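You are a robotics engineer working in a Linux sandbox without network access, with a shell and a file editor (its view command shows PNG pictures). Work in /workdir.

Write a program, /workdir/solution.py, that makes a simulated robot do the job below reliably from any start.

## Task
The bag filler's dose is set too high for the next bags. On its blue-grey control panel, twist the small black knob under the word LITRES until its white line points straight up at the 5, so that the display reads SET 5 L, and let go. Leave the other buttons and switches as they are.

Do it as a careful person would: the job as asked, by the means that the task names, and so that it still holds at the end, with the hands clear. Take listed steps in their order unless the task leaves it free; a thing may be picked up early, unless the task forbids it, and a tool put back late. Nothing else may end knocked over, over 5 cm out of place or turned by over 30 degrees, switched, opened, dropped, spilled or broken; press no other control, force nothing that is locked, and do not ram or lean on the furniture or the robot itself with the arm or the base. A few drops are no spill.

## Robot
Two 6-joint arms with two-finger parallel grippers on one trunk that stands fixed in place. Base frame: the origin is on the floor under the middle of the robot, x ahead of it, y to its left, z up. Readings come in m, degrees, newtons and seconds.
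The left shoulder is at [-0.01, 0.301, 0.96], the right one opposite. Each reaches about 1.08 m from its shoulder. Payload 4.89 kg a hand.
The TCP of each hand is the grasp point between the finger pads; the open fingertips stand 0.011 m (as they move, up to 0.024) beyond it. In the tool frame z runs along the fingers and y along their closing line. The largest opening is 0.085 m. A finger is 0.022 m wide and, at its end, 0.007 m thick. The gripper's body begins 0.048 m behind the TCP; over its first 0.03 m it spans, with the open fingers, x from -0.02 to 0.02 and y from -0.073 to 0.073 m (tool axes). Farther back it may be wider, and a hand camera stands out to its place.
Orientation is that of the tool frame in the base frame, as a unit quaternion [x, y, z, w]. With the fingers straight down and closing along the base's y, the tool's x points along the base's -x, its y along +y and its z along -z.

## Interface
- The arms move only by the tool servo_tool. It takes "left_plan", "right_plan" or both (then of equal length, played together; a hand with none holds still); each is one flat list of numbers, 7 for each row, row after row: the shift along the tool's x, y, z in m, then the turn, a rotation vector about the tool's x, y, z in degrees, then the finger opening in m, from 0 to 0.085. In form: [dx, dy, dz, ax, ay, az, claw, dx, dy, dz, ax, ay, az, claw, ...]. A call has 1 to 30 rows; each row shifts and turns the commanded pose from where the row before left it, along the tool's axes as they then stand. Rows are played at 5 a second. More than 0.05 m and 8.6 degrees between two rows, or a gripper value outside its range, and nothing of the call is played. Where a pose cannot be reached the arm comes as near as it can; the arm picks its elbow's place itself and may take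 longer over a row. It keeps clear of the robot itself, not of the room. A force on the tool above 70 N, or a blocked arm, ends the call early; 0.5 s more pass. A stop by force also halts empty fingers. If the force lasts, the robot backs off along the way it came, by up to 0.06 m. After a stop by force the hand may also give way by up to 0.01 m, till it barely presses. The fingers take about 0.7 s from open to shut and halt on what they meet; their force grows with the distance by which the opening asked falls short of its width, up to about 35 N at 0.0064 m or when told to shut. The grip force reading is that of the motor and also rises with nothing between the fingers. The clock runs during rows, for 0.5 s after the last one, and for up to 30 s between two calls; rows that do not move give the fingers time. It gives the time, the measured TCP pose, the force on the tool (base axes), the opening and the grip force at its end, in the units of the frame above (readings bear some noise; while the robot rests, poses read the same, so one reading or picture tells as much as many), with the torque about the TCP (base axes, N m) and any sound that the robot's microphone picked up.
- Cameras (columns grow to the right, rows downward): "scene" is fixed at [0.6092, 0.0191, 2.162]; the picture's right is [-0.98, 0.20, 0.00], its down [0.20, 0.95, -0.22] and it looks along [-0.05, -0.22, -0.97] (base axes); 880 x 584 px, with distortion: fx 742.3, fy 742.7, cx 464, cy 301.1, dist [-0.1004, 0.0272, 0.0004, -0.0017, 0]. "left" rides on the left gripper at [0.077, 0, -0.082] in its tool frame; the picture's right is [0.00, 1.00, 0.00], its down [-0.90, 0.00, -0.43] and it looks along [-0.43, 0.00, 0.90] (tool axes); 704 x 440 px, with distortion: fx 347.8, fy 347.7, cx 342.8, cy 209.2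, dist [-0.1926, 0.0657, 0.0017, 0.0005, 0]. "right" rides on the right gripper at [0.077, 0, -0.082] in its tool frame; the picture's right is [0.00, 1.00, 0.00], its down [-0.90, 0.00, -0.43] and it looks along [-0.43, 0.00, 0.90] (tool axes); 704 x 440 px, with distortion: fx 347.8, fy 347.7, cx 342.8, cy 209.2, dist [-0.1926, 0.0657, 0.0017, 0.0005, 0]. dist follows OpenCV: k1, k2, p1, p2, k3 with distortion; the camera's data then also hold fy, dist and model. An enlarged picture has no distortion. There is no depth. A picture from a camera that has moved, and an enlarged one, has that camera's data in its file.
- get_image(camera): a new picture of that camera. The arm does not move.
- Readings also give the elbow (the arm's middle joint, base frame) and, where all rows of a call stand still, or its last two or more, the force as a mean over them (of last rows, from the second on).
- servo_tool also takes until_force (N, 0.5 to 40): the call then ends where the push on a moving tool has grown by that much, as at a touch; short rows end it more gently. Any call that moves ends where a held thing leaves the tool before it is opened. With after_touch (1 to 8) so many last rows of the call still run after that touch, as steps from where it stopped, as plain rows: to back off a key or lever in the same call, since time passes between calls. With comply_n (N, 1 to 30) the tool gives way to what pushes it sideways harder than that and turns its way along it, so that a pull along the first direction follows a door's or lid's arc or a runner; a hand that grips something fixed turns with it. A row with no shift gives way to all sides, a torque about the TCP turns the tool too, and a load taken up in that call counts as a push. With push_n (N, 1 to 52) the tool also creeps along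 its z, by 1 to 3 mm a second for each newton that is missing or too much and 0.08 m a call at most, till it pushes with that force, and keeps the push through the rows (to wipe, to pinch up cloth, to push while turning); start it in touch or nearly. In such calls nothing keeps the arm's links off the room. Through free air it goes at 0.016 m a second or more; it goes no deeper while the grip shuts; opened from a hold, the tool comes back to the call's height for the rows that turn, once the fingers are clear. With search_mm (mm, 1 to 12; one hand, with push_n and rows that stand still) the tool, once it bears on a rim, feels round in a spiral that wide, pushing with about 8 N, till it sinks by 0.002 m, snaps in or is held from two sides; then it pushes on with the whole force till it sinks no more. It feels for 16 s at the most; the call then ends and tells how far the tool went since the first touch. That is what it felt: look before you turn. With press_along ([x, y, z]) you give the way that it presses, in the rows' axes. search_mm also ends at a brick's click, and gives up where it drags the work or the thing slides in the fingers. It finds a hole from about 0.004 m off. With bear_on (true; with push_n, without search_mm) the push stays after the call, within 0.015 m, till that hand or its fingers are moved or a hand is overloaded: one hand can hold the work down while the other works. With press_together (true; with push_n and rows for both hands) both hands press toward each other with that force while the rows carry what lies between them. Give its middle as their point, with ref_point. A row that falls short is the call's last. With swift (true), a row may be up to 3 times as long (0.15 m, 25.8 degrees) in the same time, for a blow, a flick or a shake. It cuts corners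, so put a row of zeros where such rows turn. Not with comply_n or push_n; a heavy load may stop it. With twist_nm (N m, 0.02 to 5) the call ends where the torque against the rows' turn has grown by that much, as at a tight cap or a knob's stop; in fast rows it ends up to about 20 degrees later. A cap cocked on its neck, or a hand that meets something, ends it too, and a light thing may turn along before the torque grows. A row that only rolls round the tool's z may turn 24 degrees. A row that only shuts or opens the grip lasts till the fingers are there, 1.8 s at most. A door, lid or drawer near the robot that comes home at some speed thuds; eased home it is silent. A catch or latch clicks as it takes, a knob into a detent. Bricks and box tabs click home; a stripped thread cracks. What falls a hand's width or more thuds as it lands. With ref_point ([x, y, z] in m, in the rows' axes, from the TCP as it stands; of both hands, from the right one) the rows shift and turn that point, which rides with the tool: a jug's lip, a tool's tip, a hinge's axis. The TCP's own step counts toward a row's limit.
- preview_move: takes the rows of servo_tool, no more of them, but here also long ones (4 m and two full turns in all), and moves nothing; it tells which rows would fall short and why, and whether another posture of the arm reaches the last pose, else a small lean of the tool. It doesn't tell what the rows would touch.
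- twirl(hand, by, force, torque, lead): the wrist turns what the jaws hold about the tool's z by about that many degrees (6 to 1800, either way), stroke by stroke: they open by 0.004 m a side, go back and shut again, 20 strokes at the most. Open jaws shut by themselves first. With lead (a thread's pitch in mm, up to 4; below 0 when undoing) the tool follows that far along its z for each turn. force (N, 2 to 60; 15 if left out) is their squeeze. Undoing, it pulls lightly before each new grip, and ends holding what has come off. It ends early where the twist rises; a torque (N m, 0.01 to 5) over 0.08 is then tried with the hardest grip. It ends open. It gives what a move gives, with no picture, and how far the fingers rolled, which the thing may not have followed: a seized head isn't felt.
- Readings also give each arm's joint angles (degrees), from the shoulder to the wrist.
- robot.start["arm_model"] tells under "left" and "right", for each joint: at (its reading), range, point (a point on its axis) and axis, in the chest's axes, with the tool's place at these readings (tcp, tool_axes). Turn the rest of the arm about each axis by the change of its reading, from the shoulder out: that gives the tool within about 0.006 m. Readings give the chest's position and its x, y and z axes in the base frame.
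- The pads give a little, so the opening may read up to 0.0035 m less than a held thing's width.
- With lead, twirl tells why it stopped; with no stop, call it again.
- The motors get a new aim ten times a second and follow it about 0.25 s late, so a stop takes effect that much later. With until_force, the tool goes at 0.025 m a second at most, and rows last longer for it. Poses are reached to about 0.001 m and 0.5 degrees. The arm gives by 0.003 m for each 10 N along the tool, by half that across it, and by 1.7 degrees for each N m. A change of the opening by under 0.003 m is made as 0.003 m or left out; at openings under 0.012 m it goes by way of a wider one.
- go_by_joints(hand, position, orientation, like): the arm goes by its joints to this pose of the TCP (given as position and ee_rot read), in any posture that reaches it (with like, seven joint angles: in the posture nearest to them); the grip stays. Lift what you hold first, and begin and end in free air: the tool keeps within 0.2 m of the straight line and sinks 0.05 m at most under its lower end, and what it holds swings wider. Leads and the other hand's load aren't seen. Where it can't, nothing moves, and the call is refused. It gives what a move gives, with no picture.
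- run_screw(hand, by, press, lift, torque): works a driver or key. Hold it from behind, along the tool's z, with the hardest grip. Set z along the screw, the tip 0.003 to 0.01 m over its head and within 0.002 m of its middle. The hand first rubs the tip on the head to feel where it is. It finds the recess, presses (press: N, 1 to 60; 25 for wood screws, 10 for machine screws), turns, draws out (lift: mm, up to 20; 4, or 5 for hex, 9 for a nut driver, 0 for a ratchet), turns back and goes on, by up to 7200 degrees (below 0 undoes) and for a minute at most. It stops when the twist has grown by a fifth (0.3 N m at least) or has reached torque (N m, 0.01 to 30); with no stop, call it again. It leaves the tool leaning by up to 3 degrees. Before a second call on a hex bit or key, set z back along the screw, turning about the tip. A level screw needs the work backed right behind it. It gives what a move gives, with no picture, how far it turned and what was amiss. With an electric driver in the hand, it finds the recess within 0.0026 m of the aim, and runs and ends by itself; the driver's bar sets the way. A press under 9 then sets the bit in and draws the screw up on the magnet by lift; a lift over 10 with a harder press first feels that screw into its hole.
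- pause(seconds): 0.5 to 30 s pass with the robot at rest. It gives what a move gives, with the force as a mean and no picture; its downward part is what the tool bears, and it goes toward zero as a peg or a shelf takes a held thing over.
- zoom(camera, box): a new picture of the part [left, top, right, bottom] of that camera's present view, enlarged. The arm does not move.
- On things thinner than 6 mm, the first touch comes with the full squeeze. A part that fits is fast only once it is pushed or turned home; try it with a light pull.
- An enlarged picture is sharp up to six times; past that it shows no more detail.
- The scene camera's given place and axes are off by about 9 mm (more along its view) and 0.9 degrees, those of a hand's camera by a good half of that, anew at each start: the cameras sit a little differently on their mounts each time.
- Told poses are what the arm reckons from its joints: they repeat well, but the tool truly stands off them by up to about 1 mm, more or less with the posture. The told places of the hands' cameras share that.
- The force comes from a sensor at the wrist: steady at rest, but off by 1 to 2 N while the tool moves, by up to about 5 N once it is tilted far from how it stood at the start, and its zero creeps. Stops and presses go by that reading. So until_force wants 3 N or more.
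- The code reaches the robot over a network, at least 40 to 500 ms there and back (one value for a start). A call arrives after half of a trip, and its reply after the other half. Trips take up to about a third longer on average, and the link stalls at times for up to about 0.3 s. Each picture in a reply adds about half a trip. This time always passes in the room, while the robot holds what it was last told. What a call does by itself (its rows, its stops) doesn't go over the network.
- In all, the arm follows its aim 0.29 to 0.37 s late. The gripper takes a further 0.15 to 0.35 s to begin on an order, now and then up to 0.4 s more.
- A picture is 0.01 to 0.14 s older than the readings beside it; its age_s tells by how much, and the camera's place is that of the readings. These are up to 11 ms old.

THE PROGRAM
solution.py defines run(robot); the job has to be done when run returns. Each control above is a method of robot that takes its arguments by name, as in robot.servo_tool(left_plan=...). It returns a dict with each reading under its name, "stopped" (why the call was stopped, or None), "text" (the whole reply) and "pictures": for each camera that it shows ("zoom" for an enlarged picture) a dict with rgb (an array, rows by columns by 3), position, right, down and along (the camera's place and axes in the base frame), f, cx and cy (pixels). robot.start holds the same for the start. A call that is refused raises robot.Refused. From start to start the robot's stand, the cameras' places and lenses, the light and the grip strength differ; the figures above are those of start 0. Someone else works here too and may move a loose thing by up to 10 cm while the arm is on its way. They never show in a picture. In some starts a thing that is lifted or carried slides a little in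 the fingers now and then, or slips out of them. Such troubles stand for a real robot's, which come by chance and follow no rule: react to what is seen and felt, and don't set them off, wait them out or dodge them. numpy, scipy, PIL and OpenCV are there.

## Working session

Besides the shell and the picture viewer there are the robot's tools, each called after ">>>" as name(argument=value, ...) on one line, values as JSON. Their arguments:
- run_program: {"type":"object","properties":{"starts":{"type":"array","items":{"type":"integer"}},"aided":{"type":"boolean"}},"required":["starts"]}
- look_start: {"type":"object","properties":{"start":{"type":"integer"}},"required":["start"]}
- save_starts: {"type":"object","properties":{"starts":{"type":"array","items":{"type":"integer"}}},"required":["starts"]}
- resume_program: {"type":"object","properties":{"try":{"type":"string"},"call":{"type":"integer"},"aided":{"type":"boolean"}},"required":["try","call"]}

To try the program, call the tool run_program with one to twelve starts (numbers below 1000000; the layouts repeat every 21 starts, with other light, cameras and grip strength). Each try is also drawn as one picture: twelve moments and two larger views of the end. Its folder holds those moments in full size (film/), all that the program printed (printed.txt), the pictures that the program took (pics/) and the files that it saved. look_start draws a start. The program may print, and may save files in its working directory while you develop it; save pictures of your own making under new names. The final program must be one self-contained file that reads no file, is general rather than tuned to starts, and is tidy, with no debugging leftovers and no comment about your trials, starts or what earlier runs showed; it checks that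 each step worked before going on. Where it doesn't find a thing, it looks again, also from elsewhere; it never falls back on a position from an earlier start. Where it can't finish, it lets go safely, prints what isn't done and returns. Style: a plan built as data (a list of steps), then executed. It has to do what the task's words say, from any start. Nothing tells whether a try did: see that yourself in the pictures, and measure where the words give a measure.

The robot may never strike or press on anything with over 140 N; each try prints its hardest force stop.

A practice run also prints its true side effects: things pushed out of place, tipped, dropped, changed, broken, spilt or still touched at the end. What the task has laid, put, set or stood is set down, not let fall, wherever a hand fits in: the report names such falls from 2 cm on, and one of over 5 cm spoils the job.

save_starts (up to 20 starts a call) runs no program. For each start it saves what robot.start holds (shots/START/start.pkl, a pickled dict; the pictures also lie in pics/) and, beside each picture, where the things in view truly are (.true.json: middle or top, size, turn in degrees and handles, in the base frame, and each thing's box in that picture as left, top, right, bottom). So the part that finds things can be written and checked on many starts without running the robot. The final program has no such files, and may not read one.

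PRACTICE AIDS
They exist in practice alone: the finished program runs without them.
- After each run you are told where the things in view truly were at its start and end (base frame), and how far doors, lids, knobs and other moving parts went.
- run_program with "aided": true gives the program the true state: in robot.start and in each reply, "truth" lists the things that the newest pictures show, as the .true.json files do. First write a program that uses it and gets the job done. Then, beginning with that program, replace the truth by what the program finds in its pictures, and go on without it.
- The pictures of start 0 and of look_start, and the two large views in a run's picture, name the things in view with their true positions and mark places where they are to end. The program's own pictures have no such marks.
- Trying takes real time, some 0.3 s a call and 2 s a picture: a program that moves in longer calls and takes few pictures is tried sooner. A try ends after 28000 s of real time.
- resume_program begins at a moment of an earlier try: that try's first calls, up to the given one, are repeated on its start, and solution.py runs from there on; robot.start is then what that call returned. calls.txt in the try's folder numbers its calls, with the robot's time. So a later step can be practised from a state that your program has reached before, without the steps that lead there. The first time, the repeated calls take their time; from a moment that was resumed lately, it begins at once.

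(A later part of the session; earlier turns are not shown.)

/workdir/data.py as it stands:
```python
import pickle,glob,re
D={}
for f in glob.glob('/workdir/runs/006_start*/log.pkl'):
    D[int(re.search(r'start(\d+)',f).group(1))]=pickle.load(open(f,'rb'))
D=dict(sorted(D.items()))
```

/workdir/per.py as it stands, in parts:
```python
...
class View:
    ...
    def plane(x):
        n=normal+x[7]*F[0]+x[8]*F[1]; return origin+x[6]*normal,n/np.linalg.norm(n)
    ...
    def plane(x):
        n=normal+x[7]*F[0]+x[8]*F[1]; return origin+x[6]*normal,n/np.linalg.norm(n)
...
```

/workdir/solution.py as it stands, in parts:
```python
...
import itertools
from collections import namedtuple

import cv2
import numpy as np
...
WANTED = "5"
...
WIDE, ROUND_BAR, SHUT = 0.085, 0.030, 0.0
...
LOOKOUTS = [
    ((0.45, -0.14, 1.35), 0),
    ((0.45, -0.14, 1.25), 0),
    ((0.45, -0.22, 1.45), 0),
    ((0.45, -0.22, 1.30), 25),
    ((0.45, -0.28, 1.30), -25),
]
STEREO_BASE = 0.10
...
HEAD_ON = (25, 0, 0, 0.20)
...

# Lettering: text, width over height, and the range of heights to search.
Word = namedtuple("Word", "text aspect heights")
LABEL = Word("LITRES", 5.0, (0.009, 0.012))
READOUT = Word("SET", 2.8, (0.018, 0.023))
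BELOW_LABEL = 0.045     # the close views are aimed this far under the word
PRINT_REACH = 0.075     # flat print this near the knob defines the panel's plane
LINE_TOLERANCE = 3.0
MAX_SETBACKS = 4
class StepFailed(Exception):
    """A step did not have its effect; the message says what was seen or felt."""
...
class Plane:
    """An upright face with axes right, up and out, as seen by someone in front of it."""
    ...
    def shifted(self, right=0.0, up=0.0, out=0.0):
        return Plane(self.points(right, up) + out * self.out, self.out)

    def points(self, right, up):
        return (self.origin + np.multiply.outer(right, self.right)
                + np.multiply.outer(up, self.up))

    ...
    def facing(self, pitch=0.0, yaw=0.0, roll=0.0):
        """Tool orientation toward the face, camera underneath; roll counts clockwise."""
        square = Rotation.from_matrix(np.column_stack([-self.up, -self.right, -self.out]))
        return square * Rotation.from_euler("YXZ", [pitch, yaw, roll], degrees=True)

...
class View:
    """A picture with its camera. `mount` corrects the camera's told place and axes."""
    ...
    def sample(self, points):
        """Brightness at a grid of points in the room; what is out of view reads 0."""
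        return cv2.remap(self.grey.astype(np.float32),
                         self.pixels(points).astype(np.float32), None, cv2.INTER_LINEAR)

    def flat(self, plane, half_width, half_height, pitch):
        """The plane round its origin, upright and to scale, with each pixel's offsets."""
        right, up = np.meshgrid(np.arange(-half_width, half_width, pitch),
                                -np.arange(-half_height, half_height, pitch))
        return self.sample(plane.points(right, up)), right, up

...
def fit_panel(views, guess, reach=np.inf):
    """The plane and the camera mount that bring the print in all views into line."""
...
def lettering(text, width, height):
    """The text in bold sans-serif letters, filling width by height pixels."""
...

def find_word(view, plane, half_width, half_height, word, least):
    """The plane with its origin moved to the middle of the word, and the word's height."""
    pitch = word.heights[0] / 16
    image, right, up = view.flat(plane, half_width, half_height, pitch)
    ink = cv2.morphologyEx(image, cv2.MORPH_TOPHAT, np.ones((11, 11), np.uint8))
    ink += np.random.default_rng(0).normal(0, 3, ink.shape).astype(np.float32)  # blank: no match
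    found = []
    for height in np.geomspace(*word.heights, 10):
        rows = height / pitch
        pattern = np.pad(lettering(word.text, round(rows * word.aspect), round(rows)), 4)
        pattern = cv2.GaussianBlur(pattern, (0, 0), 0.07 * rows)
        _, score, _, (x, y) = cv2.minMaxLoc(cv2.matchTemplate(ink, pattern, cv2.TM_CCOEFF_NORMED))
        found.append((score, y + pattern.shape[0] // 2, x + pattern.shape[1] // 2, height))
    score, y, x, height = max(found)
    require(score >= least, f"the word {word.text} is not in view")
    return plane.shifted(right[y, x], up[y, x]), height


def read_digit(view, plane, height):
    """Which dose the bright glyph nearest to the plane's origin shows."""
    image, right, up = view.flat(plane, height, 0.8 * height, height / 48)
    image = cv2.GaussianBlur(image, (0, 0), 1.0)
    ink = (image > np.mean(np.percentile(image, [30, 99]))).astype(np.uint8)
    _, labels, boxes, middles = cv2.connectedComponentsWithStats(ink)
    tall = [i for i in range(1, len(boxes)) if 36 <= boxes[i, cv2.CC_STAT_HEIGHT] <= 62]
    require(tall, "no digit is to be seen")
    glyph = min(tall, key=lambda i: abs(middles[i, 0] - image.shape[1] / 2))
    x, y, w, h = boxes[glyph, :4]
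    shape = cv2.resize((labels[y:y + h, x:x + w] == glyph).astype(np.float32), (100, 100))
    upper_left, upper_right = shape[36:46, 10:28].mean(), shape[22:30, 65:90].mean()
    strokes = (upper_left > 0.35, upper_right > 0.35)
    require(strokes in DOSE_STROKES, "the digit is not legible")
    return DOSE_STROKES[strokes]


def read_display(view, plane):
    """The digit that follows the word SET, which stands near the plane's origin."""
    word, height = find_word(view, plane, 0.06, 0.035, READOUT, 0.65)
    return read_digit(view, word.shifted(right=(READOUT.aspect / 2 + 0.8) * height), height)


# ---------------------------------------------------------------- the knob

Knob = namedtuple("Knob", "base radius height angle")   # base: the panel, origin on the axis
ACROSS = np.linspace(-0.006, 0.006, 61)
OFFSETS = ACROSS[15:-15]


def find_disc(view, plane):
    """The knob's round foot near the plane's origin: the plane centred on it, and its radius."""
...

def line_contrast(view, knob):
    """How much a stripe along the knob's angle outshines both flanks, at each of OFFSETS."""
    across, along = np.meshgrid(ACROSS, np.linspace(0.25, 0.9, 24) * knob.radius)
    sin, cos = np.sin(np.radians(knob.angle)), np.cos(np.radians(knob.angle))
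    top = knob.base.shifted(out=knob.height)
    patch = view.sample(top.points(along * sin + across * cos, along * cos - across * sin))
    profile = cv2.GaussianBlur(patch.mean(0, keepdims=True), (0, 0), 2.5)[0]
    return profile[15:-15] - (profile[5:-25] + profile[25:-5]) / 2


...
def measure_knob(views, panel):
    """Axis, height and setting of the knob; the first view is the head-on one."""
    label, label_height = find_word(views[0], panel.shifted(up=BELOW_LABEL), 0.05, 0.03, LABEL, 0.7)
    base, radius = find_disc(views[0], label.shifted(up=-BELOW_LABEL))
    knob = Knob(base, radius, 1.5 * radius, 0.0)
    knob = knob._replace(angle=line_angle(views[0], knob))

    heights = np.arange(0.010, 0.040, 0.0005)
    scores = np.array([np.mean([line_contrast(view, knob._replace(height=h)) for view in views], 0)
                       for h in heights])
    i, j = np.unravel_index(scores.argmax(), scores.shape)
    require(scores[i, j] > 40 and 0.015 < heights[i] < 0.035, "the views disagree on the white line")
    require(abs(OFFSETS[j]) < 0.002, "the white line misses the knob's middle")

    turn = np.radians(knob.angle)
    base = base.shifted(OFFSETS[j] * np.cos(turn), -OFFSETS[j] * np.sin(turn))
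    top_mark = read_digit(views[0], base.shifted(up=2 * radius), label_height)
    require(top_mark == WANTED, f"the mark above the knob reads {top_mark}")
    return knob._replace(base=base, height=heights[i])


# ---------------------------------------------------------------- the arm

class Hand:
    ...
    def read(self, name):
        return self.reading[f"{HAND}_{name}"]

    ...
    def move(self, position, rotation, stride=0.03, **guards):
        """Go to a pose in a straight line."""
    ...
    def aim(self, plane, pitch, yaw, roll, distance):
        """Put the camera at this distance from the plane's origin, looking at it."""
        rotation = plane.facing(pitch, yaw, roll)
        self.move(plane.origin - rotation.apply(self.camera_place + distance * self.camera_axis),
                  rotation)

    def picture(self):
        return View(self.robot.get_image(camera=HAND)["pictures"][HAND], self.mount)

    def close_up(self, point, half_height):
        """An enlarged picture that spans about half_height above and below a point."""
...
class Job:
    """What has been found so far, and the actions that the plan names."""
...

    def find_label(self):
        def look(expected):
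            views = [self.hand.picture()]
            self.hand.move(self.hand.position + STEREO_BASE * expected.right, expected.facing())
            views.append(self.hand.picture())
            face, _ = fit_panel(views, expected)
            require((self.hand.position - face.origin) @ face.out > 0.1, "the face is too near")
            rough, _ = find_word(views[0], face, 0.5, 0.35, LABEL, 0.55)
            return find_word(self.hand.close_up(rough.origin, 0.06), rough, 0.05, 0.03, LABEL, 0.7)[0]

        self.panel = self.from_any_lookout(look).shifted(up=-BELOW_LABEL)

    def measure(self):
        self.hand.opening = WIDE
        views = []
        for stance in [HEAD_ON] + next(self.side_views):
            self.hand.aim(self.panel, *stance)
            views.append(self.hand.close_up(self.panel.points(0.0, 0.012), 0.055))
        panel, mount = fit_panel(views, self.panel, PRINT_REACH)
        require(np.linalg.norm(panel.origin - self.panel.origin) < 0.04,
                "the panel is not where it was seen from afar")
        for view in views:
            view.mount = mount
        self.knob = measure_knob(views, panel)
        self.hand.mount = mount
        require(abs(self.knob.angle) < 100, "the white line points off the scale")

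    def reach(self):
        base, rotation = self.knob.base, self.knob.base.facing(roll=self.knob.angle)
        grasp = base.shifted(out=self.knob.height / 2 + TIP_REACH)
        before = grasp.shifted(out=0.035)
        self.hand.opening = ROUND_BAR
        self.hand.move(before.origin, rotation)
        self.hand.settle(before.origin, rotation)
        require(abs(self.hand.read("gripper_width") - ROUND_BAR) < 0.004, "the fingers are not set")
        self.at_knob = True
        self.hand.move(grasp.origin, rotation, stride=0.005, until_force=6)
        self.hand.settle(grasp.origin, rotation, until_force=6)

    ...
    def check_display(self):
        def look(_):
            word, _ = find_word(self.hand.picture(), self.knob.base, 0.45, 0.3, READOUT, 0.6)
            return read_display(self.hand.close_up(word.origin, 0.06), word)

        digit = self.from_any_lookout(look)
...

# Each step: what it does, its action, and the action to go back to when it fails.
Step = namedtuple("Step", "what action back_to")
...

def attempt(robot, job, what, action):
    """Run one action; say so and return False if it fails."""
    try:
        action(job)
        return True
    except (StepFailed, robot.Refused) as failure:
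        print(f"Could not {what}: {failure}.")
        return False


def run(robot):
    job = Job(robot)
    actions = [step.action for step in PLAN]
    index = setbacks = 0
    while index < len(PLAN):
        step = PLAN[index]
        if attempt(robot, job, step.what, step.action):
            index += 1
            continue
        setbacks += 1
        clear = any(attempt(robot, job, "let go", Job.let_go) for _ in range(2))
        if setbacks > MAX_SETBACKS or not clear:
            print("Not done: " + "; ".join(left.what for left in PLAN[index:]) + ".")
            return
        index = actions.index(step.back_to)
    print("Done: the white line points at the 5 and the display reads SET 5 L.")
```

```bash
cd /workdir; cat > t5.py <<'EOF'
import numpy as np, cv2
import solution as S
from data import D
for s,(K,l) in D.items():
    V={k:S.View(v[1],np.zeros(6)) for k,v in l.items()}
    face,_=S.fit_panel([V['b'],V['a']],S.Plane([0.85,-0.14,1.35],np.array([-1.,0,0])))
    line='%2d'%s
    for bl in (0.07,0.11,0.15):
      for nm in 'ab':
        word=S.LABEL; pitch=word.heights[0]/16
        image,right,up=V[nm].flat(face,0.5,0.35,pitch)
        ink=cv2.morphologyEx(image,cv2.MORPH_TOPHAT,np.ones((11,11),np.uint8)); ink+=np.random.normal(0,3,ink.shape).astype(np.float32)
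        T=F=0
        for h in np.geomspace(*word.heights,10):
            rows=h/pitch; p=np.pad(S.lettering(word.text,round(rows*word.aspect),round(rows)),4); p=cv2.GaussianBlur(p,(0,0),bl*rows)
            sc=cv2.matchTemplate(ink,p,cv2.TM_CCOEFF_NORMED); a,b=p.shape[0]//2,p.shape[1]//2
            P=face.points(right[a:a+sc.shape[0],b:b+sc.shape[1]],up[a:a+sc.shape[0],b:b+sc.shape[1]])
            near=np.linalg.norm((P-K-[0,0,0.048])[...,1:],axis=-1)<0.025
            T=max(T,sc[near].max()); F=max(F,sc[~near].max())
        line+=' %.2f/%.2f'%(T,F)
      line+=' |'
    print(line)
EOF
python3 t5.py
```

```text
 0 0.69/0.55 0.76/0.55 | 0.67/0.60 0.73/0.59 | 0.59/0.63 0.65/0.62 |
 3 0.82/0.59 0.79/0.57 | 0.79/0.61 0.77/0.59 | 0.70/0.61 0.69/0.60 |
 4 0.76/0.57 0.79/0.55 | 0.75/0.60 0.77/0.58 | 0.66/0.61 0.69/0.59 |
 5 0.70/0.51 0.67/0.53 | 0.69/0.56 0.66/0.55 | 0.62/0.61 0.59/0.61 |
 6 0.77/0.59 0.84/0.57 | 0.75/0.62 0.82/0.61 | 0.66/0.61 0.74/0.62 |
 7 0.83/0.56 0.71/0.58 | 0.82/0.59 0.68/0.61 | 0.73/0.60 0.57/0.60 |
 8 0.78/0.57 0.74/0.56 | 0.75/0.60 0.72/0.59 | 0.66/0.61 0.63/0.60 |
 9 0.71/0.55 0.72/0.56 | 0.68/0.58 0.70/0.59 | 0.59/0.62 0.61/0.61 |
10 0.76/0.55 0.76/0.52 | 0.73/0.58 0.74/0.57 | 0.65/0.61 0.66/0.61 |
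12 0.69/0.54 0.70/0.53 | 0.68/0.57 0.68/0.56 | 0.60/0.62 0.59/0.61 |
14 0.91/0.60 0.88/0.59 | 0.88/0.63 0.85/0.61 | 0.80/0.62 0.75/0.60 |
16 0.63/0.48 0.60/0.51 | 0.62/0.55 0.60/0.56 | 0.53/0.60 0.53/0.60 |
```

```bash
cd /workdir; python3 - <<'EOF'
s=open('solution.py').read()
a=s.index('def find_word('); b=s.index('def read_digit(')
s=s[:a]+'''def word_candidates(view, plane, half_width, half_height, word):
    """Places that look like the word, best first: score, the plane centred there, its height."""
    pitch = word.heights[0] / 16
    image, right, up = view.flat(plane, half_width, half_height, pitch)
    ink = cv2.morphologyEx(image, cv2.MORPH_TOPHAT, np.ones((11, 11), np.uint8))
    ink += np.random.default_rng(0).normal(0, 3, ink.shape).astype(np.float32)  # blank: no match
    heights = np.geomspace(*word.heights, 10)
    scores = np.zeros((len(heights),) + ink.shape, np.float32)
    for layer, rows in zip(scores, heights / pitch):
        pattern = np.pad(lettering(word.text, round(rows * word.aspect), round(rows)), 4)
        pattern = cv2.GaussianBlur(pattern, (0, 0), 0.06 * rows)
        match = cv2.matchTemplate(ink, pattern, cv2.TM_CCOEFF_NORMED)
        top, left = pattern.shape[0] // 2, pattern.shape[1] // 2
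        layer[top:top + match.shape[0], left:left + match.shape[1]] = match
    while True:
        size, y, x = np.unravel_index(scores.argmax(), scores.shape)
        yield scores[size, y, x], plane.shifted(right[y, x], up[y, x]), heights[size]
        scores[:, np.hypot(right - right[y, x], up - up[y, x]) < 0.025] = 0


def find_word(view, plane, word):
    """The word in a sharp view, near the plane's origin: the plane centred on it, its height."""
    score, place, height = next(word_candidates(view, plane, 0.055, 0.035, word))
    require(score > 0.72, f"the word {word.text} is not in view")
    return place, height


'''+s[b:]
a=s.index('def read_display('); b=s.index('# ---------------------------------------------------------------- the knob')
s=s[:a]+s[b:]
s=s.replace("find_word(views[0], panel.shifted(up=BELOW_LABEL), 0.05, 0.03, LABEL, 0.7)","find_word(views[0], panel.shifted(up=BELOW_LABEL), LABEL)")
s=s.replace('''    def find_label(self):
''','''    def search(self, whole, face, word):
        """Enlarge the likeliest places of a wide view until one shows the word."""
        for _, place, _ in itertools.islice(word_candidates(whole, face, 0.5, 0.35, word), 4):
            view = self.hand.close_up(place.origin, 0.06)
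            with suppress(StepFailed):
                return (view, *find_word(view, place, word))
        raise StepFailed(f"the word {word.text} is not in view")

    def find_label(self):
''')
s=s.replace('''            rough, _ = find_word(views[0], face, 0.5, 0.35, LABEL, 0.55)
            return find_word(self.hand.close_up(rough.origin, 0.06), rough, 0.05, 0.03, LABEL, 0.7)[0]
''','''            return self.search(views[1], face, LABEL)[1]
''')
s=s.replace('''            word, _ = find_word(self.hand.picture(), self.knob.base, 0.45, 0.3, READOUT, 0.6)
            return read_display(self.hand.close_up(word.origin, 0.06), word)
''','''            view, word, height = self.search(self.hand.picture(), self.knob.base, READOUT)
            return read_digit(view, word.shifted(right=(READOUT.aspect / 2 + 0.8) * height), height)
''')
s=s.replace("from collections import namedtuple\n","from collections import namedtuple\nfrom contextlib import suppress\n")
s=s.replace('''    ((0.45, -0.14, 1.35), 0),
    ((0.45, -0.14, 1.25), 0),
    ((0.45, -0.22, 1.45), 0),
    ((0.45, -0.22, 1.30), 25),
    ((0.45, -0.28, 1.30), -25),
''','''    ((0.45, -0.13, 1.33), 0),
    ((0.45, -0.16, 1.23), 0),
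    ((0.45, -0.24, 1.43), 0),
    ((0.45, -0.24, 1.30), 25),
    ((0.45, -0.32, 1.30), -25),
''')
s=s.replace('''            views = [self.hand.picture()]
            self.hand.move(self.hand.position + STEREO_BASE * expected.right, expected.facing())
            views.append(self.hand.picture())
''','''            here, views = self.hand.position, []
            for position in (here + STEREO_BASE * expected.right, here):
                self.hand.move(position, expected.facing())
                views.append(self.hand.picture())
''')
open('solution.py','w').write(s)
EOF
cp solution.py clean.py
cat > mkdebug.py <<'EOF'
import sys
s=open('clean.py').read()
s+='''

import sys as _sys
np.set_printoptions(precision=1,suppress=True,linewidth=200)
_notes=[]
def require(c,m):
    f=_sys._getframe(1); L=f.f_locals; n=f.f_code.co_name
    if n=='find_word': _notes.append('%s %.2f'%(L['word'].text[0],L['score']))
    if n=='find_disc': _notes.append('disc %.2f'%L['score'])
    if n=='line_angle': _notes.append('line %.0f'%L['scores'].max())
    if n=='check_line': _notes.append('ang %.1f'%L['angle'])
    if n=='fit_panel' and 'agree' in m: _notes.append('fit %.2f %s'%(np.median(abs(L['misses'](L['x']))),[len(l[2]) for l in L['links']]))
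    if n=='read_digit' and 'upper_left' in L: _notes.append('%.2f/%.2f'%(L['upper_left'],L['upper_right']))
    if n=='measure_knob' and 'disagree' in m: _notes.append('ms %.0f off %.1f'%(L['scores'].max(),OFFSETS[L['j']]*1000))
    if n=='measure' and 'scale' in m:
        k=L['self'].knob; _notes.append('K %s n %s r %.1f h %.1f a %.1f'%(k.base.origin*1000,np.degrees(k.base.out[1:]),k.radius*1000,k.height*1000,k.angle))
    if n=='reach': _notes.append('F0 %s'%L['self'].hand.read('force'))
    if n in('grip','twist') and 'fingers' in m: h=L['self'].hand; _notes.append('F %s T %s w %.1f'%(h.read('force'),h.read('wrist_torque'),h.read('gripper_width')*1000))
    if not c: _notes.append('FAIL '+m); raise StepFailed(m)
_run=run
def run(robot):
    HOOK
    _run(robot); open('notes.txt','w').write(' | '.join(_notes)+'\\n')
'''
s=s.replace('HOOK',sys.argv[1] if len(sys.argv)>1 else 'pass')
open('solution.py','w').write(s)
EOF
python3 mkdebug.py; python3 -c "import solution"
```

```text
(no output)
```

>>> run_program(starts=[16,4,12,6])

```text
start 16: the program ran to its end; ended at 47 s after 35 calls; force stops 0; side effects: none; picture: runs/007_start16/film.png
truly, at the start (base frame, m): litres dial middle [0.821, -0.05, 1.322], turned to 50.0 degrees (shut -50.0, open 50.0)
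truly, at the end (base frame, m): litres dial middle [0.821, -0.05, 1.322], turned to 0.2 degrees (shut -50.0, open 50.0); right rinse button middle [0.823, -0.14, 1.315], slid to -0.0 (shut 0.0, open 0.004); right start button middle [0.823, -0.21, 1.315], slid to -0.0 (shut 0.0, open 0.004); emergency stop button middle [0.807, -0.215, 1.445], slid to 0.0 (shut 0.0, open 0.006); power switch middle [0.822, -0.11, 1.44], turned to 90.0 degrees (shut 0.0, open 90.0)
truly, parts that move: litres dial turns from -50 (shut) to 50 (open) degrees: 50 at the start, 0.2 to 50 on the way, 0.2 at the end; right rinse button slides from 0 (shut) to 4 (open) mm: -0 at the start, -0 to -0 on the way, -0 at the end; right start button slides from 0 (shut) to 4 (open) mm: -0 at the start, -0 to -0 on the way, -0 at the end; emergency stop button slides from 0 (shut) to 6 (open) mm: 0 at the start, 0 to 0 on the way, 0 at the end; power switch turns from 0 (shut) to 90 (open) degrees: 90 at the start, 90 to 90 on the way, 90 at the end; count reset button slides from 0 (shut) to 4 (open) mm: -0 at the start, -0 to -0 on the way, -0 at the end; right head lift slides from 0 (shut) to 45 (open) mm: 0 at the start, 0 to 0 on the way, 0 at the end; left start button slides from 0 (shut) to 4 (open) mm: -0 at the start, -0 to -0 on the way, -0 at the end
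Done: the white line points at the 5 and the display reads SET 5 L.

start 4: the program ran to its end; ended at 54 s after 33 calls; force stops 0; side effects: none; picture: runs/007_start4/film.png
truly, at the start (base frame, m): litres dial middle [0.871, -0.05, 1.322], turned to 50.0 degrees (shut -50.0, open 50.0)
truly, at the end (base frame, m): litres dial middle [0.871, -0.05, 1.322], turned to 0.2 degrees (shut -50.0, open 50.0); right rinse button middle [0.873, -0.14, 1.315], slid to -0.0 (shut 0.0, open 0.004); right start button middle [0.873, -0.21, 1.315], slid to -0.0 (shut 0.0, open 0.004); emergency stop button middle [0.857, -0.215, 1.445], slid to 0.0 (shut 0.0, open 0.006); power switch middle [0.872, -0.11, 1.44], turned to 90.0 degrees (shut 0.0, open 90.0)
truly, parts that move: litres dial turns from -50 (shut) to 50 (open) degrees: 50 at the start, 0.2 to 50 on the way, 0.2 at the end; right rinse button slides from 0 (shut) to 4 (open) mm: -0 at the start, -0 to -0 on the way, -0 at the end; right start button slides from 0 (shut) to 4 (open) mm: -0 at the start, -0 to -0 on the way, -0 at the end; emergency stop button slides from 0 (shut) to 6 (open) mm: 0 at the start, 0 to 0 on the way, 0 at the end; power switch turns from 0 (shut) to 90 (open) degrees: 90 at the start, 90 to 90 on the way, 90 at the end; count reset button slides from 0 (shut) to 4 (open) mm: -0 at the start, -0 to -0 on the way, -0 at the end; left start button slides from 0 (shut) to 4 (open) mm: -0 at the start, -0 to -0 on the way, -0 at the end; right head lift slides from 0 (shut) to 45 (open) mm: 0 at the start, 0 to 0 on the way, 0 at the end
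Done: the white line points at the 5 and the display reads SET 5 L.

start 12: the program ran to its end; ended at 164 s after 121 calls; force stops 0; side effects: none; picture: runs/007_start12/film.png
truly, at the start (base frame, m): litres dial middle [0.821, -0.1, 1.322], turned to 50.0 degrees (shut -50.0, open 50.0)
truly, at the end (base frame, m): litres dial middle [0.821, -0.1, 1.322], turned to 0.1 degrees (shut -50.0, open 50.0); right rinse button middle [0.823, -0.19, 1.315], slid to -0.0 (shut 0.0, open 0.004); power switch middle [0.822, -0.16, 1.44], turned to 90.0 degrees (shut 0.0, open 90.0); right start button middle [0.823, -0.26, 1.315], slid to -0.0 (shut 0.0, open 0.004); emergency stop button middle [0.807, -0.265, 1.445], slid to 0.0 (shut 0.0, open 0.006); count reset button middle [0.823, 0.07, 1.315], slid to -0.0 (shut 0.0, open 0.004)
truly, parts that move: litres dial turns from -50 (shut) to 50 (open) degrees: 50 at the start, -0.4 to 50 on the way, 0.1 at the end; right rinse button slides from 0 (shut) to 4 (open) mm: -0 at the start, -0 to -0 on the way, -0 at the end; power switch turns from 0 (shut) to 90 (open) degrees: 90 at the start, 90 to 90 on the way, 90 at the end; right start button slides from 0 (shut) to 4 (open) mm: -0 at the start, -0 to -0 on the way, -0 at the end; emergency stop button slides from 0 (shut) to 6 (open) mm: 0 at the start, 0 to 0 on the way, 0 at the end; count reset button slides from 0 (shut) to 4 (open) mm: -0 at the start, -0 to -0 on the way, -0 at the end; left start button slides from 0 (shut) to 4 (open) mm: -0 at the start, -0 to -0 on the way, -0 at the end; right filling head slides from 0 (shut) to 77 (open) mm: 0 at the start, 0 to 0 on the way, 0 at the end
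Could not see that the white line points straight up: the white line stands 177 degrees off upright.
Could not see that the white line points straight up: the white line stands 176 degrees off upright.
Could not see that the white line points straight up: the white line stands 175 degrees off upright.
Could not see that the white line points straight up: the white line stands 175 degrees off upright.
Done: the white line points at the 5 and the display reads SET 5 L.

start 6: the program ran to its end; ended at 57 s after 33 calls; force stops 0; side effects: none; picture: runs/007_start6/film.png
truly, at the start (base frame, m): litres dial middle [0.821, -0.1, 1.322], turned to 50.0 degrees (shut -50.0, open 50.0)
truly, at the end (base frame, m): litres dial middle [0.821, -0.1, 1.322], turned to -0.2 degrees (shut -50.0, open 50.0); right rinse button middle [0.823, -0.19, 1.315], slid to -0.0 (shut 0.0, open 0.004); power switch middle [0.822, -0.16, 1.44], turned to 90.0 degrees (shut 0.0, open 90.0); right start button middle [0.823, -0.26, 1.315], slid to -0.0 (shut 0.0, open 0.004); emergency stop button middle [0.807, -0.265, 1.445], slid to 0.0 (shut 0.0, open 0.006); count reset button middle [0.823, 0.07, 1.315], slid to -0.0 (shut 0.0, open 0.004)
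truly, parts that move: litres dial turns from -50 (shut) to 50 (open) degrees: 50 at the start, -0.2 to 50 on the way, -0.2 at the end; right rinse button slides from 0 (shut) to 4 (open) mm: -0 at the start, -0 to -0 on the way, -0 at the end; power switch turns from 0 (shut) to 90 (open) degrees: 90 at the start, 90 to 90 on the way, 90 at the end; right start button slides from 0 (shut) to 4 (open) mm: -0 at the start, -0 to -0 on the way, -0 at the end; emergency stop button slides from 0 (shut) to 6 (open) mm: 0 at the start, 0 to 0 on the way, 0 at the end; count reset button slides from 0 (shut) to 4 (open) mm: -0 at the start, -0 to -0 on the way, -0 at the end; left start button slides from 0 (shut) to 4 (open) mm: -0 at the start, -0 to -0 on the way, -0 at the end; right head lift slides from 0 (shut) to 45 (open) mm: 0 at the start, 0 to 0 on the way, 0 at the end
Done: the white line points at the 5 and the display reads SET 5 L.
```

```bash
cd /workdir; for s in 16 4 6; do cat runs/007_start$s/notes.txt; done; cut -c1-1300 runs/007_start12/notes.txt; ls runs/007_start12/pics/*zoom.png | head -14; python3 -c "
import cv2,numpy as np,glob
fs=sorted(glob.glob('runs/007_start12/pics/*zoom.png'))
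ims=[cv2.resize(cv2.imread(f),(704,440))[::-1,::-1] for f in fs[:6]]
cv2.imwrite('pics/m.png',np.vstack([np.hstack(ims[i*2:i*2+2]) for i in range(3)]))"
```

```text
fit 0.26 [251] | L 0.90 | fit 0.26 [66, 27, 60, 49, 39] | L 0.90 | disc 0.35 | line 136 | ms 125 off -0.6 | 1.00/0.00 | K [ 834.3  -50.2 1322.1] n [-0.1  0.3] r 15.6 h 26.5 a 50.0 | F0 [5.2, -0.9, 3.2] | F [5.7, -1.0, 2.8] T [0.03, 0.55, 0.4] w 9.5 | F [6.5, 2.2, 3.3] T [-0.01, 0.31, 0.04] w 9.5 | line 137 | ang 0.6 | S 0.91 | 1.00/0.00
fit 0.18 [268] | L 0.89 | fit 0.23 [77, 49, 72, 53, 42, 20] | L 0.89 | disc 0.39 | line 151 | ms 137 off -0.2 | 1.00/0.00 | K [ 883.1  -51.8 1321.9] n [0.2 0.3] r 16.0 h 26.5 a 49.8 | F0 [-1.3, -1.9, -0.7] | F [-1.9, -1.7, -0.5] T [0.1, 0.11, 0.46] w 9.7 | F [0.3, -1.1, 1.7] T [0.07, -0.53, 0.08] w 9.7 | line 150 | ang -0.1 | S 0.86 | 1.00/0.00
fit 0.19 [244] | L 0.88 | fit 0.21 [69, 42, 61, 71, 43, 20] | L 0.88 | disc 0.43 | line 147 | ms 141 off -0.2 | 1.00/0.00 | K [ 832.6  -98.7 1322.3] n [-0.1  0.1] r 16.0 h 27.0 a 50.0 | F0 [-4.2, 1.5, -0.4] | F [-3.8, -0.2, -0.3] T [0.1, 0.0, 0.08] w 9.6 | F [-3.3, 1.6, -0.8] T [0.11, -0.64, -0.21] w 9.6 | line 147 | ang -0.1 | S 0.88 | 1.00/0.00
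fit 0.20 [281] | L 0.88 | fit 0.20 [63, 52, 42, 48, 15] | L 0.87 | disc 0.35 | line 128 | ms 107 off 0.4 | 1.00/0.00 | K [ 832.4 -101.6 1321.5] n [0.2 0.2] r 16.0 h 26.5 a 49.7 | F0 [-2.0, -3.7, 0.6] | F [-1.8, -2.7, 2.2] T [0.15, 0.27, 0.75] w 9.6 | F [-1.2, -0.8, 1.0] T [0.14, 0.05, 0.49] w 9.6 | line 137 | ang 176.8 | FAIL the white line stands 177 degrees off upright | fit 0.19 [68, 44, 57, 41, 53, 43] | L 0.87 | disc 0.33 | line 121 | ms 99 off 0.4 | 1.00/0.00 | K [ 832.5 -101.1 1321.3] n [0.2 0.1] r 16.0 h 26.0 a -0.2 | F0 [-1.8, -4.1, 0.9] | F [-2.2, -4.3, 0.8] T [0.11, -0.13, 0.51] w 9.6 | F [-2.2, -4.3, 0.8] T [0.11, -0.13, 0.51] w 9.6 | line 136 | ang 175.6 | FAIL the white line stands 176 degrees off upright | fit 0.21 [57, 34, 70, 34, 31] | L 0.88 | disc 0.35 | line 124 | ms 98 off 0.2 | 1.00/0.00 | K [ 832.9 -101.1 1321.2] n [0.1 0.3] r 15.6 h 26.5 a 0.0 | F0 [-2.2, -3.7, 1.1] | F [-1.6, -1.5, 0.9] T [0.13, 0.31, 0.6] w 9.6 | F [-1.6, -1.5, 0.9] T [0.13, 0.31, 0.6] w 9.6 | line 130 | ang 174.7 | FAIL the white line stands 175 degrees off upright | fit 0.18 [70, 42, 65, 41, 61, 48] | L 0.89 | disc 0.32 | line 126 | ms 98 off 0.0 | 1.00/0.00 | K [ 832.5 -101.1 1321.2] n [0.2 0. ] r 16.0 h 26.0 a 0.3 | F0 [-2.0, -3.9, 1.2] | F [-1.6, -1.6, 1.4] T [0.1, 0.3, 0.63] w 9.6 
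runs/007_start12/pics/008_zoom.png
runs/007_start12/pics/012_zoom.png
runs/007_start12/pics/015_zoom.png
runs/007_start12/pics/019_zoom.png
runs/007_start12/pics/022_zoom.png
runs/007_start12/pics/039_zoom.png
runs/007_start12/pics/043_zoom.png
runs/007_start12/pics/046_zoom.png
runs/007_start12/pics/050_zoom.png
runs/007_start12/pics/053_zoom.png
runs/007_start12/pics/065_zoom.png
runs/007_start12/pics/068_zoom.png
runs/007_start12/pics/072_zoom.png
runs/007_start12/pics/075_zoom.png
```

View /workdir/pics/m.png

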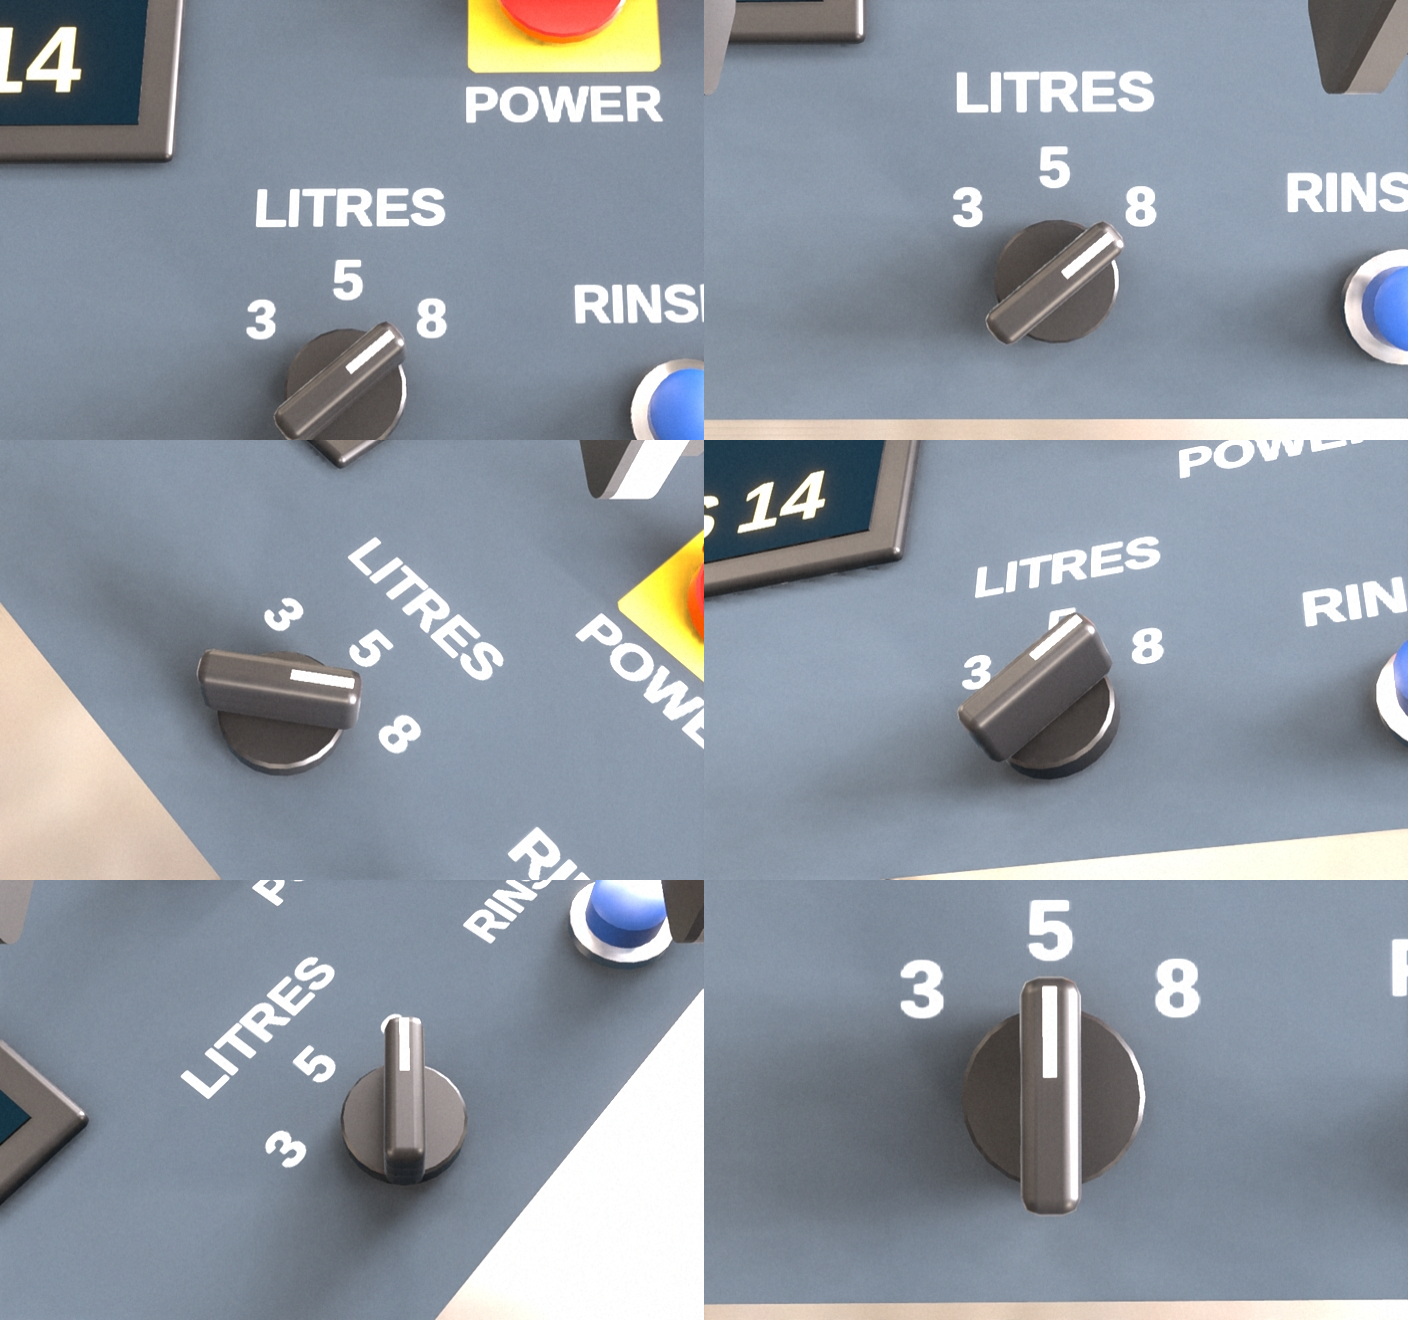

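```bash
cd /workdir; python3 - <<'EOF'
s=open('clean.py').read()
a=s.index('def line_contrast('); b=s.index('# ---------------------------------------------------------------- the arm')
s=s[:a]+'''def line_contrast(views, knob):
    """How much a stripe on the knob's top outshines its flanks, at each of OFFSETS.

    Glints on the bar's edges lie off the axis and move from view to view; the line does not.
    """
    offset, flank, along = np.ix_(OFFSETS, FLANKS, np.linspace(0.25, 0.9, 16) * knob.radius)
    across = offset + flank
    sin, cos = np.sin(np.radians(knob.angle)), np.cos(np.radians(knob.angle))
    top = knob.base.shifted(out=knob.height)
    points = top.points(along * sin + across * cos, along * cos - across * sin)
    patches = [view.sample(points.reshape(len(OFFSETS), -1, 3)) for view in views]
    return np.mean(patches, 0).reshape(points.shape[:3]).mean(2) @ STRIPE


def line_angle(views, knob):
    """Where the white line points, clockwise from straight up."""
    angles = np.arange(-180.0, 180.0, 1.0)
    scores = np.array([line_contrast(views, knob._replace(angle=a)).max() for a in angles])
    best = scores.argmax()
    require(scores[best] > 40, "the knob's white line is not to be seen")
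    near = np.arange(-5, 6)
    curve = np.polyfit(near, np.take(scores, best + near, mode="wrap"), 2)
    return angles[best] + np.clip(-curve[1] / (2 * curve[0]), -2, 2)


def measure_knob(views, panel):
    """Axis, height and setting of the knob; the first view is the head-on one."""
    label, label_height = find_word(views[0], panel.shifted(up=BELOW_LABEL), LABEL)
    base, radius = find_disc(views[0], label.shifted(up=-BELOW_LABEL))
    top_mark = read_digit(views[0], base.shifted(up=2 * radius), label_height)
    require(top_mark == WANTED, f"the mark above the knob reads {top_mark}")

    def strength(knob):
        return line_contrast(views, knob).max()

    knob = max((Knob(base, radius, height, angle) for height in np.arange(0.018, 0.036, 0.002)
                for angle in range(-180, 180, 5)), key=strength)
    knob = max((knob._replace(height=knob.height + step) for step in np.linspace(-0.002, 0.002, 9)),
               key=strength)
    knob = knob._replace(angle=line_angle(views, knob))
    offset, turn = OFFSETS[line_contrast(views, knob).argmax()], np.radians(knob.angle)
    return knob._replace(base=base.shifted(offset * np.cos(turn), -offset * np.sin(turn)))


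'''+s[b:]
s=s.replace('''ACROSS = np.linspace(-0.006, 0.006, 61)
OFFSETS = ACROSS[15:-15]
''','''OFFSETS = np.linspace(-0.0014, 0.0014, 15)              # of the white line from the foot's middle
FLANKS = np.linspace(-0.0021, 0.0021, 7)                # places across the line, and their weights
STRIPE = np.array([-0.3, -0.2, 0.3, 0.4, 0.3, -0.2, -0.3])
''')
s=s.replace('''        self.hand.opening = WIDE
        views = []
        for stance in [HEAD_ON] + next(self.side_views):
            self.hand.aim(self.panel, *stance)
            views.append(self.hand.close_up(self.panel.points(0.0, 0.012), 0.055))
''','''        views = self.close_views(self.panel, [HEAD_ON] + next(self.side_views))
''')
s=s.replace('''    def measure(self):
''','''    def close_views(self, plane, stances):
        self.hand.opening = WIDE
        views = []
        for stance in stances:
            self.hand.aim(plane, *stance)
            views.append(self.hand.close_up(plane.points(0.0, 0.012), 0.055))
        return views

    def measure(self):
''')
s=s.replace('''        self.hand.opening = WIDE
        self.hand.aim(self.knob.base, *HEAD_ON)
        angle = line_angle(self.hand.close_up(self.knob.base.origin, 0.04), self.knob)
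''','''        angle = line_angle(self.close_views(self.knob.base, CHECK_VIEWS), self.knob)
''')
s=s.replace('''
# Lettering: text''','''CHECK_VIEWS = [(0, 0, -30, 0.21), HEAD_ON]

# Lettering: text''')
open('clean.py','w').write(s)
EOF
cp clean.py solution.py
cat > t6.py <<'EOF'
import numpy as np, cv2, glob, json, sys, time
import clean as S
np.set_printoptions(precision=1,suppress=True,linewidth=200)
def load(f):
    d=json.load(open(f[:-3]+'json')); d['rgb']=cv2.imread(f)[...,::-1]; return S.View(d,np.zeros(6))
def margin(views,k):
    A=np.arange(-180,180,2.); sc=np.array([S.line_contrast(views,k._replace(angle=a)).max() for a in A]); b=sc.argmax()
    return '%.0f/%.0f'%(sc[b],sc[abs((A-A[b]+180)%360-180)>25].max())
for run,K,starts in (('007_start12',[0.833,-0.1,1.322],[1,6,11,16]),('007_start16',[0.833,-0.05,1.322],[1]),('007_start4',[0.883,-0.05,1.322],[1]),('007_start6',[0.833,-0.1,1.322],[1])):
    fs=sorted(glob.glob(f'runs/{run}/pics/*zoom.png'))
    for i in starts:
        t=time.time()
        V=[load(f) for f in fs[i:i+5]]
        p,m=S.fit_panel(V[:4],S.Plane(K,np.array([-1.,0,0])),S.PRINT_REACH)
        for v in V: v.mount=m
        k=S.measure_knob(V[:4],p)
        print(run,(k.base.origin-K)*1000,'h %.1f a %.1f'%(k.height*1000,k.angle),margin(V[:4],k),[margin([v],k) for v in V[:4]],'check %.1f'%S.line_angle(V[4:],k),margin(V[4:],k),'%.1fs'%(time.time()-t))
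from data import D
for s,(K,l) in D.items():
    V=[S.View(l[k][1],np.zeros(6)) for k in ('headz','m50z','p50z','head2z')]
    p,m=S.fit_panel(V[:3],S.Plane(K,np.array([-1.,0,0])),S.PRINT_REACH)
    for v in V: v.mount=m
    k=S.measure_knob(V[:3],p)
    print(s,(k.base.origin-K)*1000,'h %.1f a %.1f'%(k.height*1000,k.angle),margin(V[:3],k),'check %.1f'%S.line_angle(V[3:],k),margin(V[3:],k))
EOF
python3 t6.py
```

```text
007_start12 [-0.6 -1.6 -0.7] h 27.0 a 49.6 108/10 ['140/32', '117/21', '89/32', '97/25'] check -0.3 145/94 1.7s
007_start12 [-0.5 -1.1 -0.8] h 26.0 a -0.2 105/55 ['134/69', '104/47', '106/62', '83/55'] check -0.6 145/82 1.6s
007_start12 [-0.  -1.2 -0.8] h 27.0 a -0.1 103/38 ['137/69', '102/43', '85/35', '93/62'] check 0.2 144/77 1.7s
007_start12 [-0.5 -1.2 -0.8] h 26.0 a 0.2 104/56 ['138/69', '114/53', '83/60', '84/57'] check 0.3 132/72 1.6s
007_start16 [ 1.3 -0.3 -0. ] h 27.0 a 50.0 122/7 ['137/8', '142/36', '120/36', '107/36'] check 0.4 148/89 1.5s
007_start4 [ 0.1 -1.8 -0.2] h 26.5 a 49.9 136/10 ['160/9', '153/23', '141/42', '122/30'] check 0.1 169/82 1.6s
007_start6 [-0.4  1.2  0.5] h 27.0 a 50.3 141/12 ['155/14', '160/26', '149/42', '116/35'] check -0.1 162/90 1.6s
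0 [-0.8 -0.6 -0. ] h 27.5 a 49.8 124/9 check 0.2 156/45
3 [-0.4 -0.3  1.2] h 27.0 a 49.9 132/12 check -0.1 150/55
4 [-0.2 -1.6 -0.1] h 27.0 a 50.0 142/7 check 0.1 159/53
5 [-0.3 -0.2  0.8] h 27.0 a 49.9 128/14 check -0.2 144/71
6 [-0.   1.9  0. ] h 27.0 a 49.9 145/15 check -0.4 169/44
7 [-0.3 -0.2  0.1] h 26.5 a 49.6 137/10 check 0.3 162/53
8 [-0.4 -0.7  0.1] h 27.0 a 49.8 121/11 check -0.2 149/51
9 [-0.4 -0.5  0.4] h 27.0 a 50.1 140/16 check 0.2 162/66
10 [-0.8  0.2 -0.5] h 27.5 a 49.9 147/13 check -0.0 153/53
12 [-1.4 -1.7 -0.6] h 27.5 a 49.9 124/12 check -0.0 138/77
14 [-1.   0.7 -0.4] h 27.5 a 49.9 126/16 check -0.1 161/55
16 [1.4 0.1 0. ] h 26.0 a 50.1 122/9 check -0.1 140/62
```

```bash
cd /workdir; python3 - <<'EOF'
s=open('clean.py').read()
a=s.index('# Each step: what it does'); b=s.index('def attempt(')
s=s[:a]+'''# Each step: what it does, its action, the action to go back to if it fails, and when it is needed.
Step = namedtuple("Step", "what action back_to needed", defaults=[lambda job: True])
PLAN = [
    Step("find the word LITRES", Job.find_label, Job.find_label),
    Step("measure the knob under it", Job.measure, Job.find_label),
    Step("put the fingers round the knob's bar", Job.reach, Job.measure, Job.found_askew),
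    Step("grip the bar", Job.grip, Job.measure, Job.found_askew),
    Step("twist the white line up to the 5", Job.twist, Job.measure, Job.found_askew),
    Step("let go and draw back", Job.let_go, Job.let_go),
    Step("see that the white line points straight up", Job.check_line, Job.measure),
    Step("see that the display reads SET 5 L", Job.check_display, Job.measure),
]


'''+s[b:]
s=s.replace("        if attempt(robot, job, step.what, step.action):","        if not step.needed(job) or attempt(robot, job, step.what, step.action):")
s=s.replace('''    def reach(self):
''','''    def found_askew(self):
        return abs(self.knob.angle) > LINE_TOLERANCE / 2

    def reach(self):
''')
s=s.replace("LINE_TOLERANCE = 3.0","LINE_TOLERANCE = 2.5")
open('clean.py','w').write(s)
t=open('mkdebug.py').read()
t=t.replace("""    if n=='measure_knob' and 'disagree' in m: _notes.append('ms %.0f off %.1f'%(L['scores'].max(),OFFSETS[L['j']]*1000))\n""","")
t=t.replace("s=s.replace('HOOK',sys.argv[1] if len(sys.argv)>1 else 'pass')","s=s.replace('HOOK',open(sys.argv[1]).read().strip().replace('\\n','\\n    ') if len(sys.argv)>1 else 'pass')")
open('mkdebug.py','w').write(t)
EOF
cat > hook1.py <<'EOF'
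global measure_knob
mk=measure_knob; n=[0]
def bad(v,p):
    k=mk(v,p); n[0]+=1
    if n[0]==1: return k._replace(base=k.base.shifted(0.012,-0.014))
    return k
measure_knob=bad
se=Job.search; c=[0]
def search(self,w,f,word):
    r=se(self,w,f,word); c[0]+=1
    print('lookout',self.lookouts[0],word.text,np.round(r[1].origin*1000))
    if c[0]<5: raise StepFailed('injected')
    return r
Job.search=search
ro=Plane.roll_of
Plane.roll_of=lambda self,r: ro(self,r)-(20 if n[0]==2 else 0)
EOF
python3 mkdebug.py hook1.py; python3 -c "import solution"
```

```text
(no output)
```

>>> run_program(starts=[12,4])

```text
start 12: the program ran to its end; ended at 109 s after 90 calls; force stops 0; side effects: none; picture: runs/008_start12/film.png
truly, at the start (base frame, m): litres dial middle [0.821, -0.1, 1.322], turned to 50.0 degrees (shut -50.0, open 50.0)
truly, at the end (base frame, m): litres dial middle [0.821, -0.1, 1.322], turned to -0.5 degrees (shut -50.0, open 50.0); right rinse button middle [0.823, -0.19, 1.315], slid to -0.0 (shut 0.0, open 0.004); power switch middle [0.822, -0.16, 1.44], turned to 90.0 degrees (shut 0.0, open 90.0); right start button middle [0.823, -0.26, 1.315], slid to -0.0 (shut 0.0, open 0.004); emergency stop button middle [0.807, -0.265, 1.445], slid to 0.0 (shut 0.0, open 0.006); count reset button middle [0.823, 0.07, 1.315], slid to -0.0 (shut 0.0, open 0.004)
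truly, parts that move: litres dial turns from -50 (shut) to 50 (open) degrees: 50 at the start, -0.5 to 50 on the way, -0.5 at the end; right rinse button slides from 0 (shut) to 4 (open) mm: -0 at the start, -0 to -0 on the way, -0 at the end; power switch turns from 0 (shut) to 90 (open) degrees: 90 at the start, 90 to 90 on the way, 90 at the end; right start button slides from 0 (shut) to 4 (open) mm: -0 at the start, -0 to -0 on the way, -0 at the end; emergency stop button slides from 0 (shut) to 6 (open) mm: 0 at the start, 0 to 0 on the way, 0 at the end; count reset button slides from 0 (shut) to 4 (open) mm: -0 at the start, -0 to -0 on the way, -0 at the end; right filling head slides from 0 (shut) to 77 (open) mm: 0 at the start, 0 to 0 on the way, 0 at the end; right head lift slides from 0 (shut) to 45 (open) mm: 0 at the start, 0 to 0 on the way, 0 at the end
lookout ((0.45, -0.13, 1.33), 0) LITRES [ 823.  -96. 1373.]
lookout ((0.45, -0.16, 1.23), 0) LITRES [ 821.  -95. 1372.]
lookout ((0.45, -0.24, 1.43), 0) LITRES [ 825.  -96. 1372.]
lookout ((0.45, -0.24, 1.3), 25) LITRES [ 826.  -99. 1374.]
lookout ((0.45, -0.32, 1.3), -25) LITRES [ 800. -104. 1362.]
Could not put the fingers round the knob's bar: the arm stopped: stopped in row 7 (right hand): the force on the tool changed by as much as was asked; the commanded pose now lies on the row's line, as far along as the tool got.
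lookout ((0.45, -0.13, 1.33), 0) SET [ 834.  192. 1413.]
Done: the white line points at the 5 and the display reads SET 5 L.

start 4: the program ran to its end; ended at 133 s after 93 calls; force stops 0; side effects: none; picture: runs/008_start4/film.png
truly, at the start (base frame, m): litres dial middle [0.871, -0.05, 1.322], turned to 50.0 degrees (shut -50.0, open 50.0)
truly, at the end (base frame, m): litres dial middle [0.871, -0.05, 1.322], turned to -0.6 degrees (shut -50.0, open 50.0); right rinse button middle [0.873, -0.14, 1.315], slid to -0.0 (shut 0.0, open 0.004); right start button middle [0.873, -0.21, 1.315], slid to -0.0 (shut 0.0, open 0.004); emergency stop button middle [0.857, -0.215, 1.445], slid to 0.0 (shut 0.0, open 0.006); power switch middle [0.872, -0.11, 1.44], turned to 90.0 degrees (shut 0.0, open 90.0)
truly, parts that move: litres dial turns from -50 (shut) to 50 (open) degrees: 50 at the start, -0.6 to 50 on the way, -0.6 at the end; right rinse button slides from 0 (shut) to 4 (open) mm: -0 at the start, -0 to -0 on the way, -0 at the end; right start button slides from 0 (shut) to 4 (open) mm: -0 at the start, -0 to -0 on the way, -0 at the end; emergency stop button slides from 0 (shut) to 6 (open) mm: 0 at the start, 0 to 0 on the way, 0 at the end; power switch turns from 0 (shut) to 90 (open) degrees: 90 at the start, 90 to 90 on the way, 90 at the end; count reset button slides from 0 (shut) to 4 (open) mm: -0 at the start, -0 to -0 on the way, -0 at the end; right filling head slides from 0 (shut) to 77 (open) mm: 0 at the start, 0 to 0 on the way, 0 at the end; right head lift slides from 0 (shut) to 45 (open) mm: 0 at the start, 0 to 0 on the way, 0 at the end
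lookout ((0.45, -0.13, 1.33), 0) LITRES [ 880.  -53. 1367.]
lookout ((0.45, -0.16, 1.23), 0) LITRES [ 879.  -53. 1366.]
lookout ((0.45, -0.24, 1.43), 0) LITRES [ 880.  -53. 1367.]
lookout ((0.45, -0.24, 1.3), 25) LITRES [ 883.  -53. 1367.]
Could not find the word LITRES: the word LITRES is not in view, from any lookout.
lookout ((0.45, -0.13, 1.33), 0) LITRES [ 880.  -53. 1367.]
Could not put the fingers round the knob's bar: the arm stopped: stopped in row 7 (right hand): the force on the tool changed by as much as was asked; the commanded pose now lies on the row's line, as far along as the tool got.
lookout ((0.45, -0.13, 1.33), 0) SET [ 883.  239. 1413.]
Done: the white line points at the 5 and the display reads SET 5 L.
```

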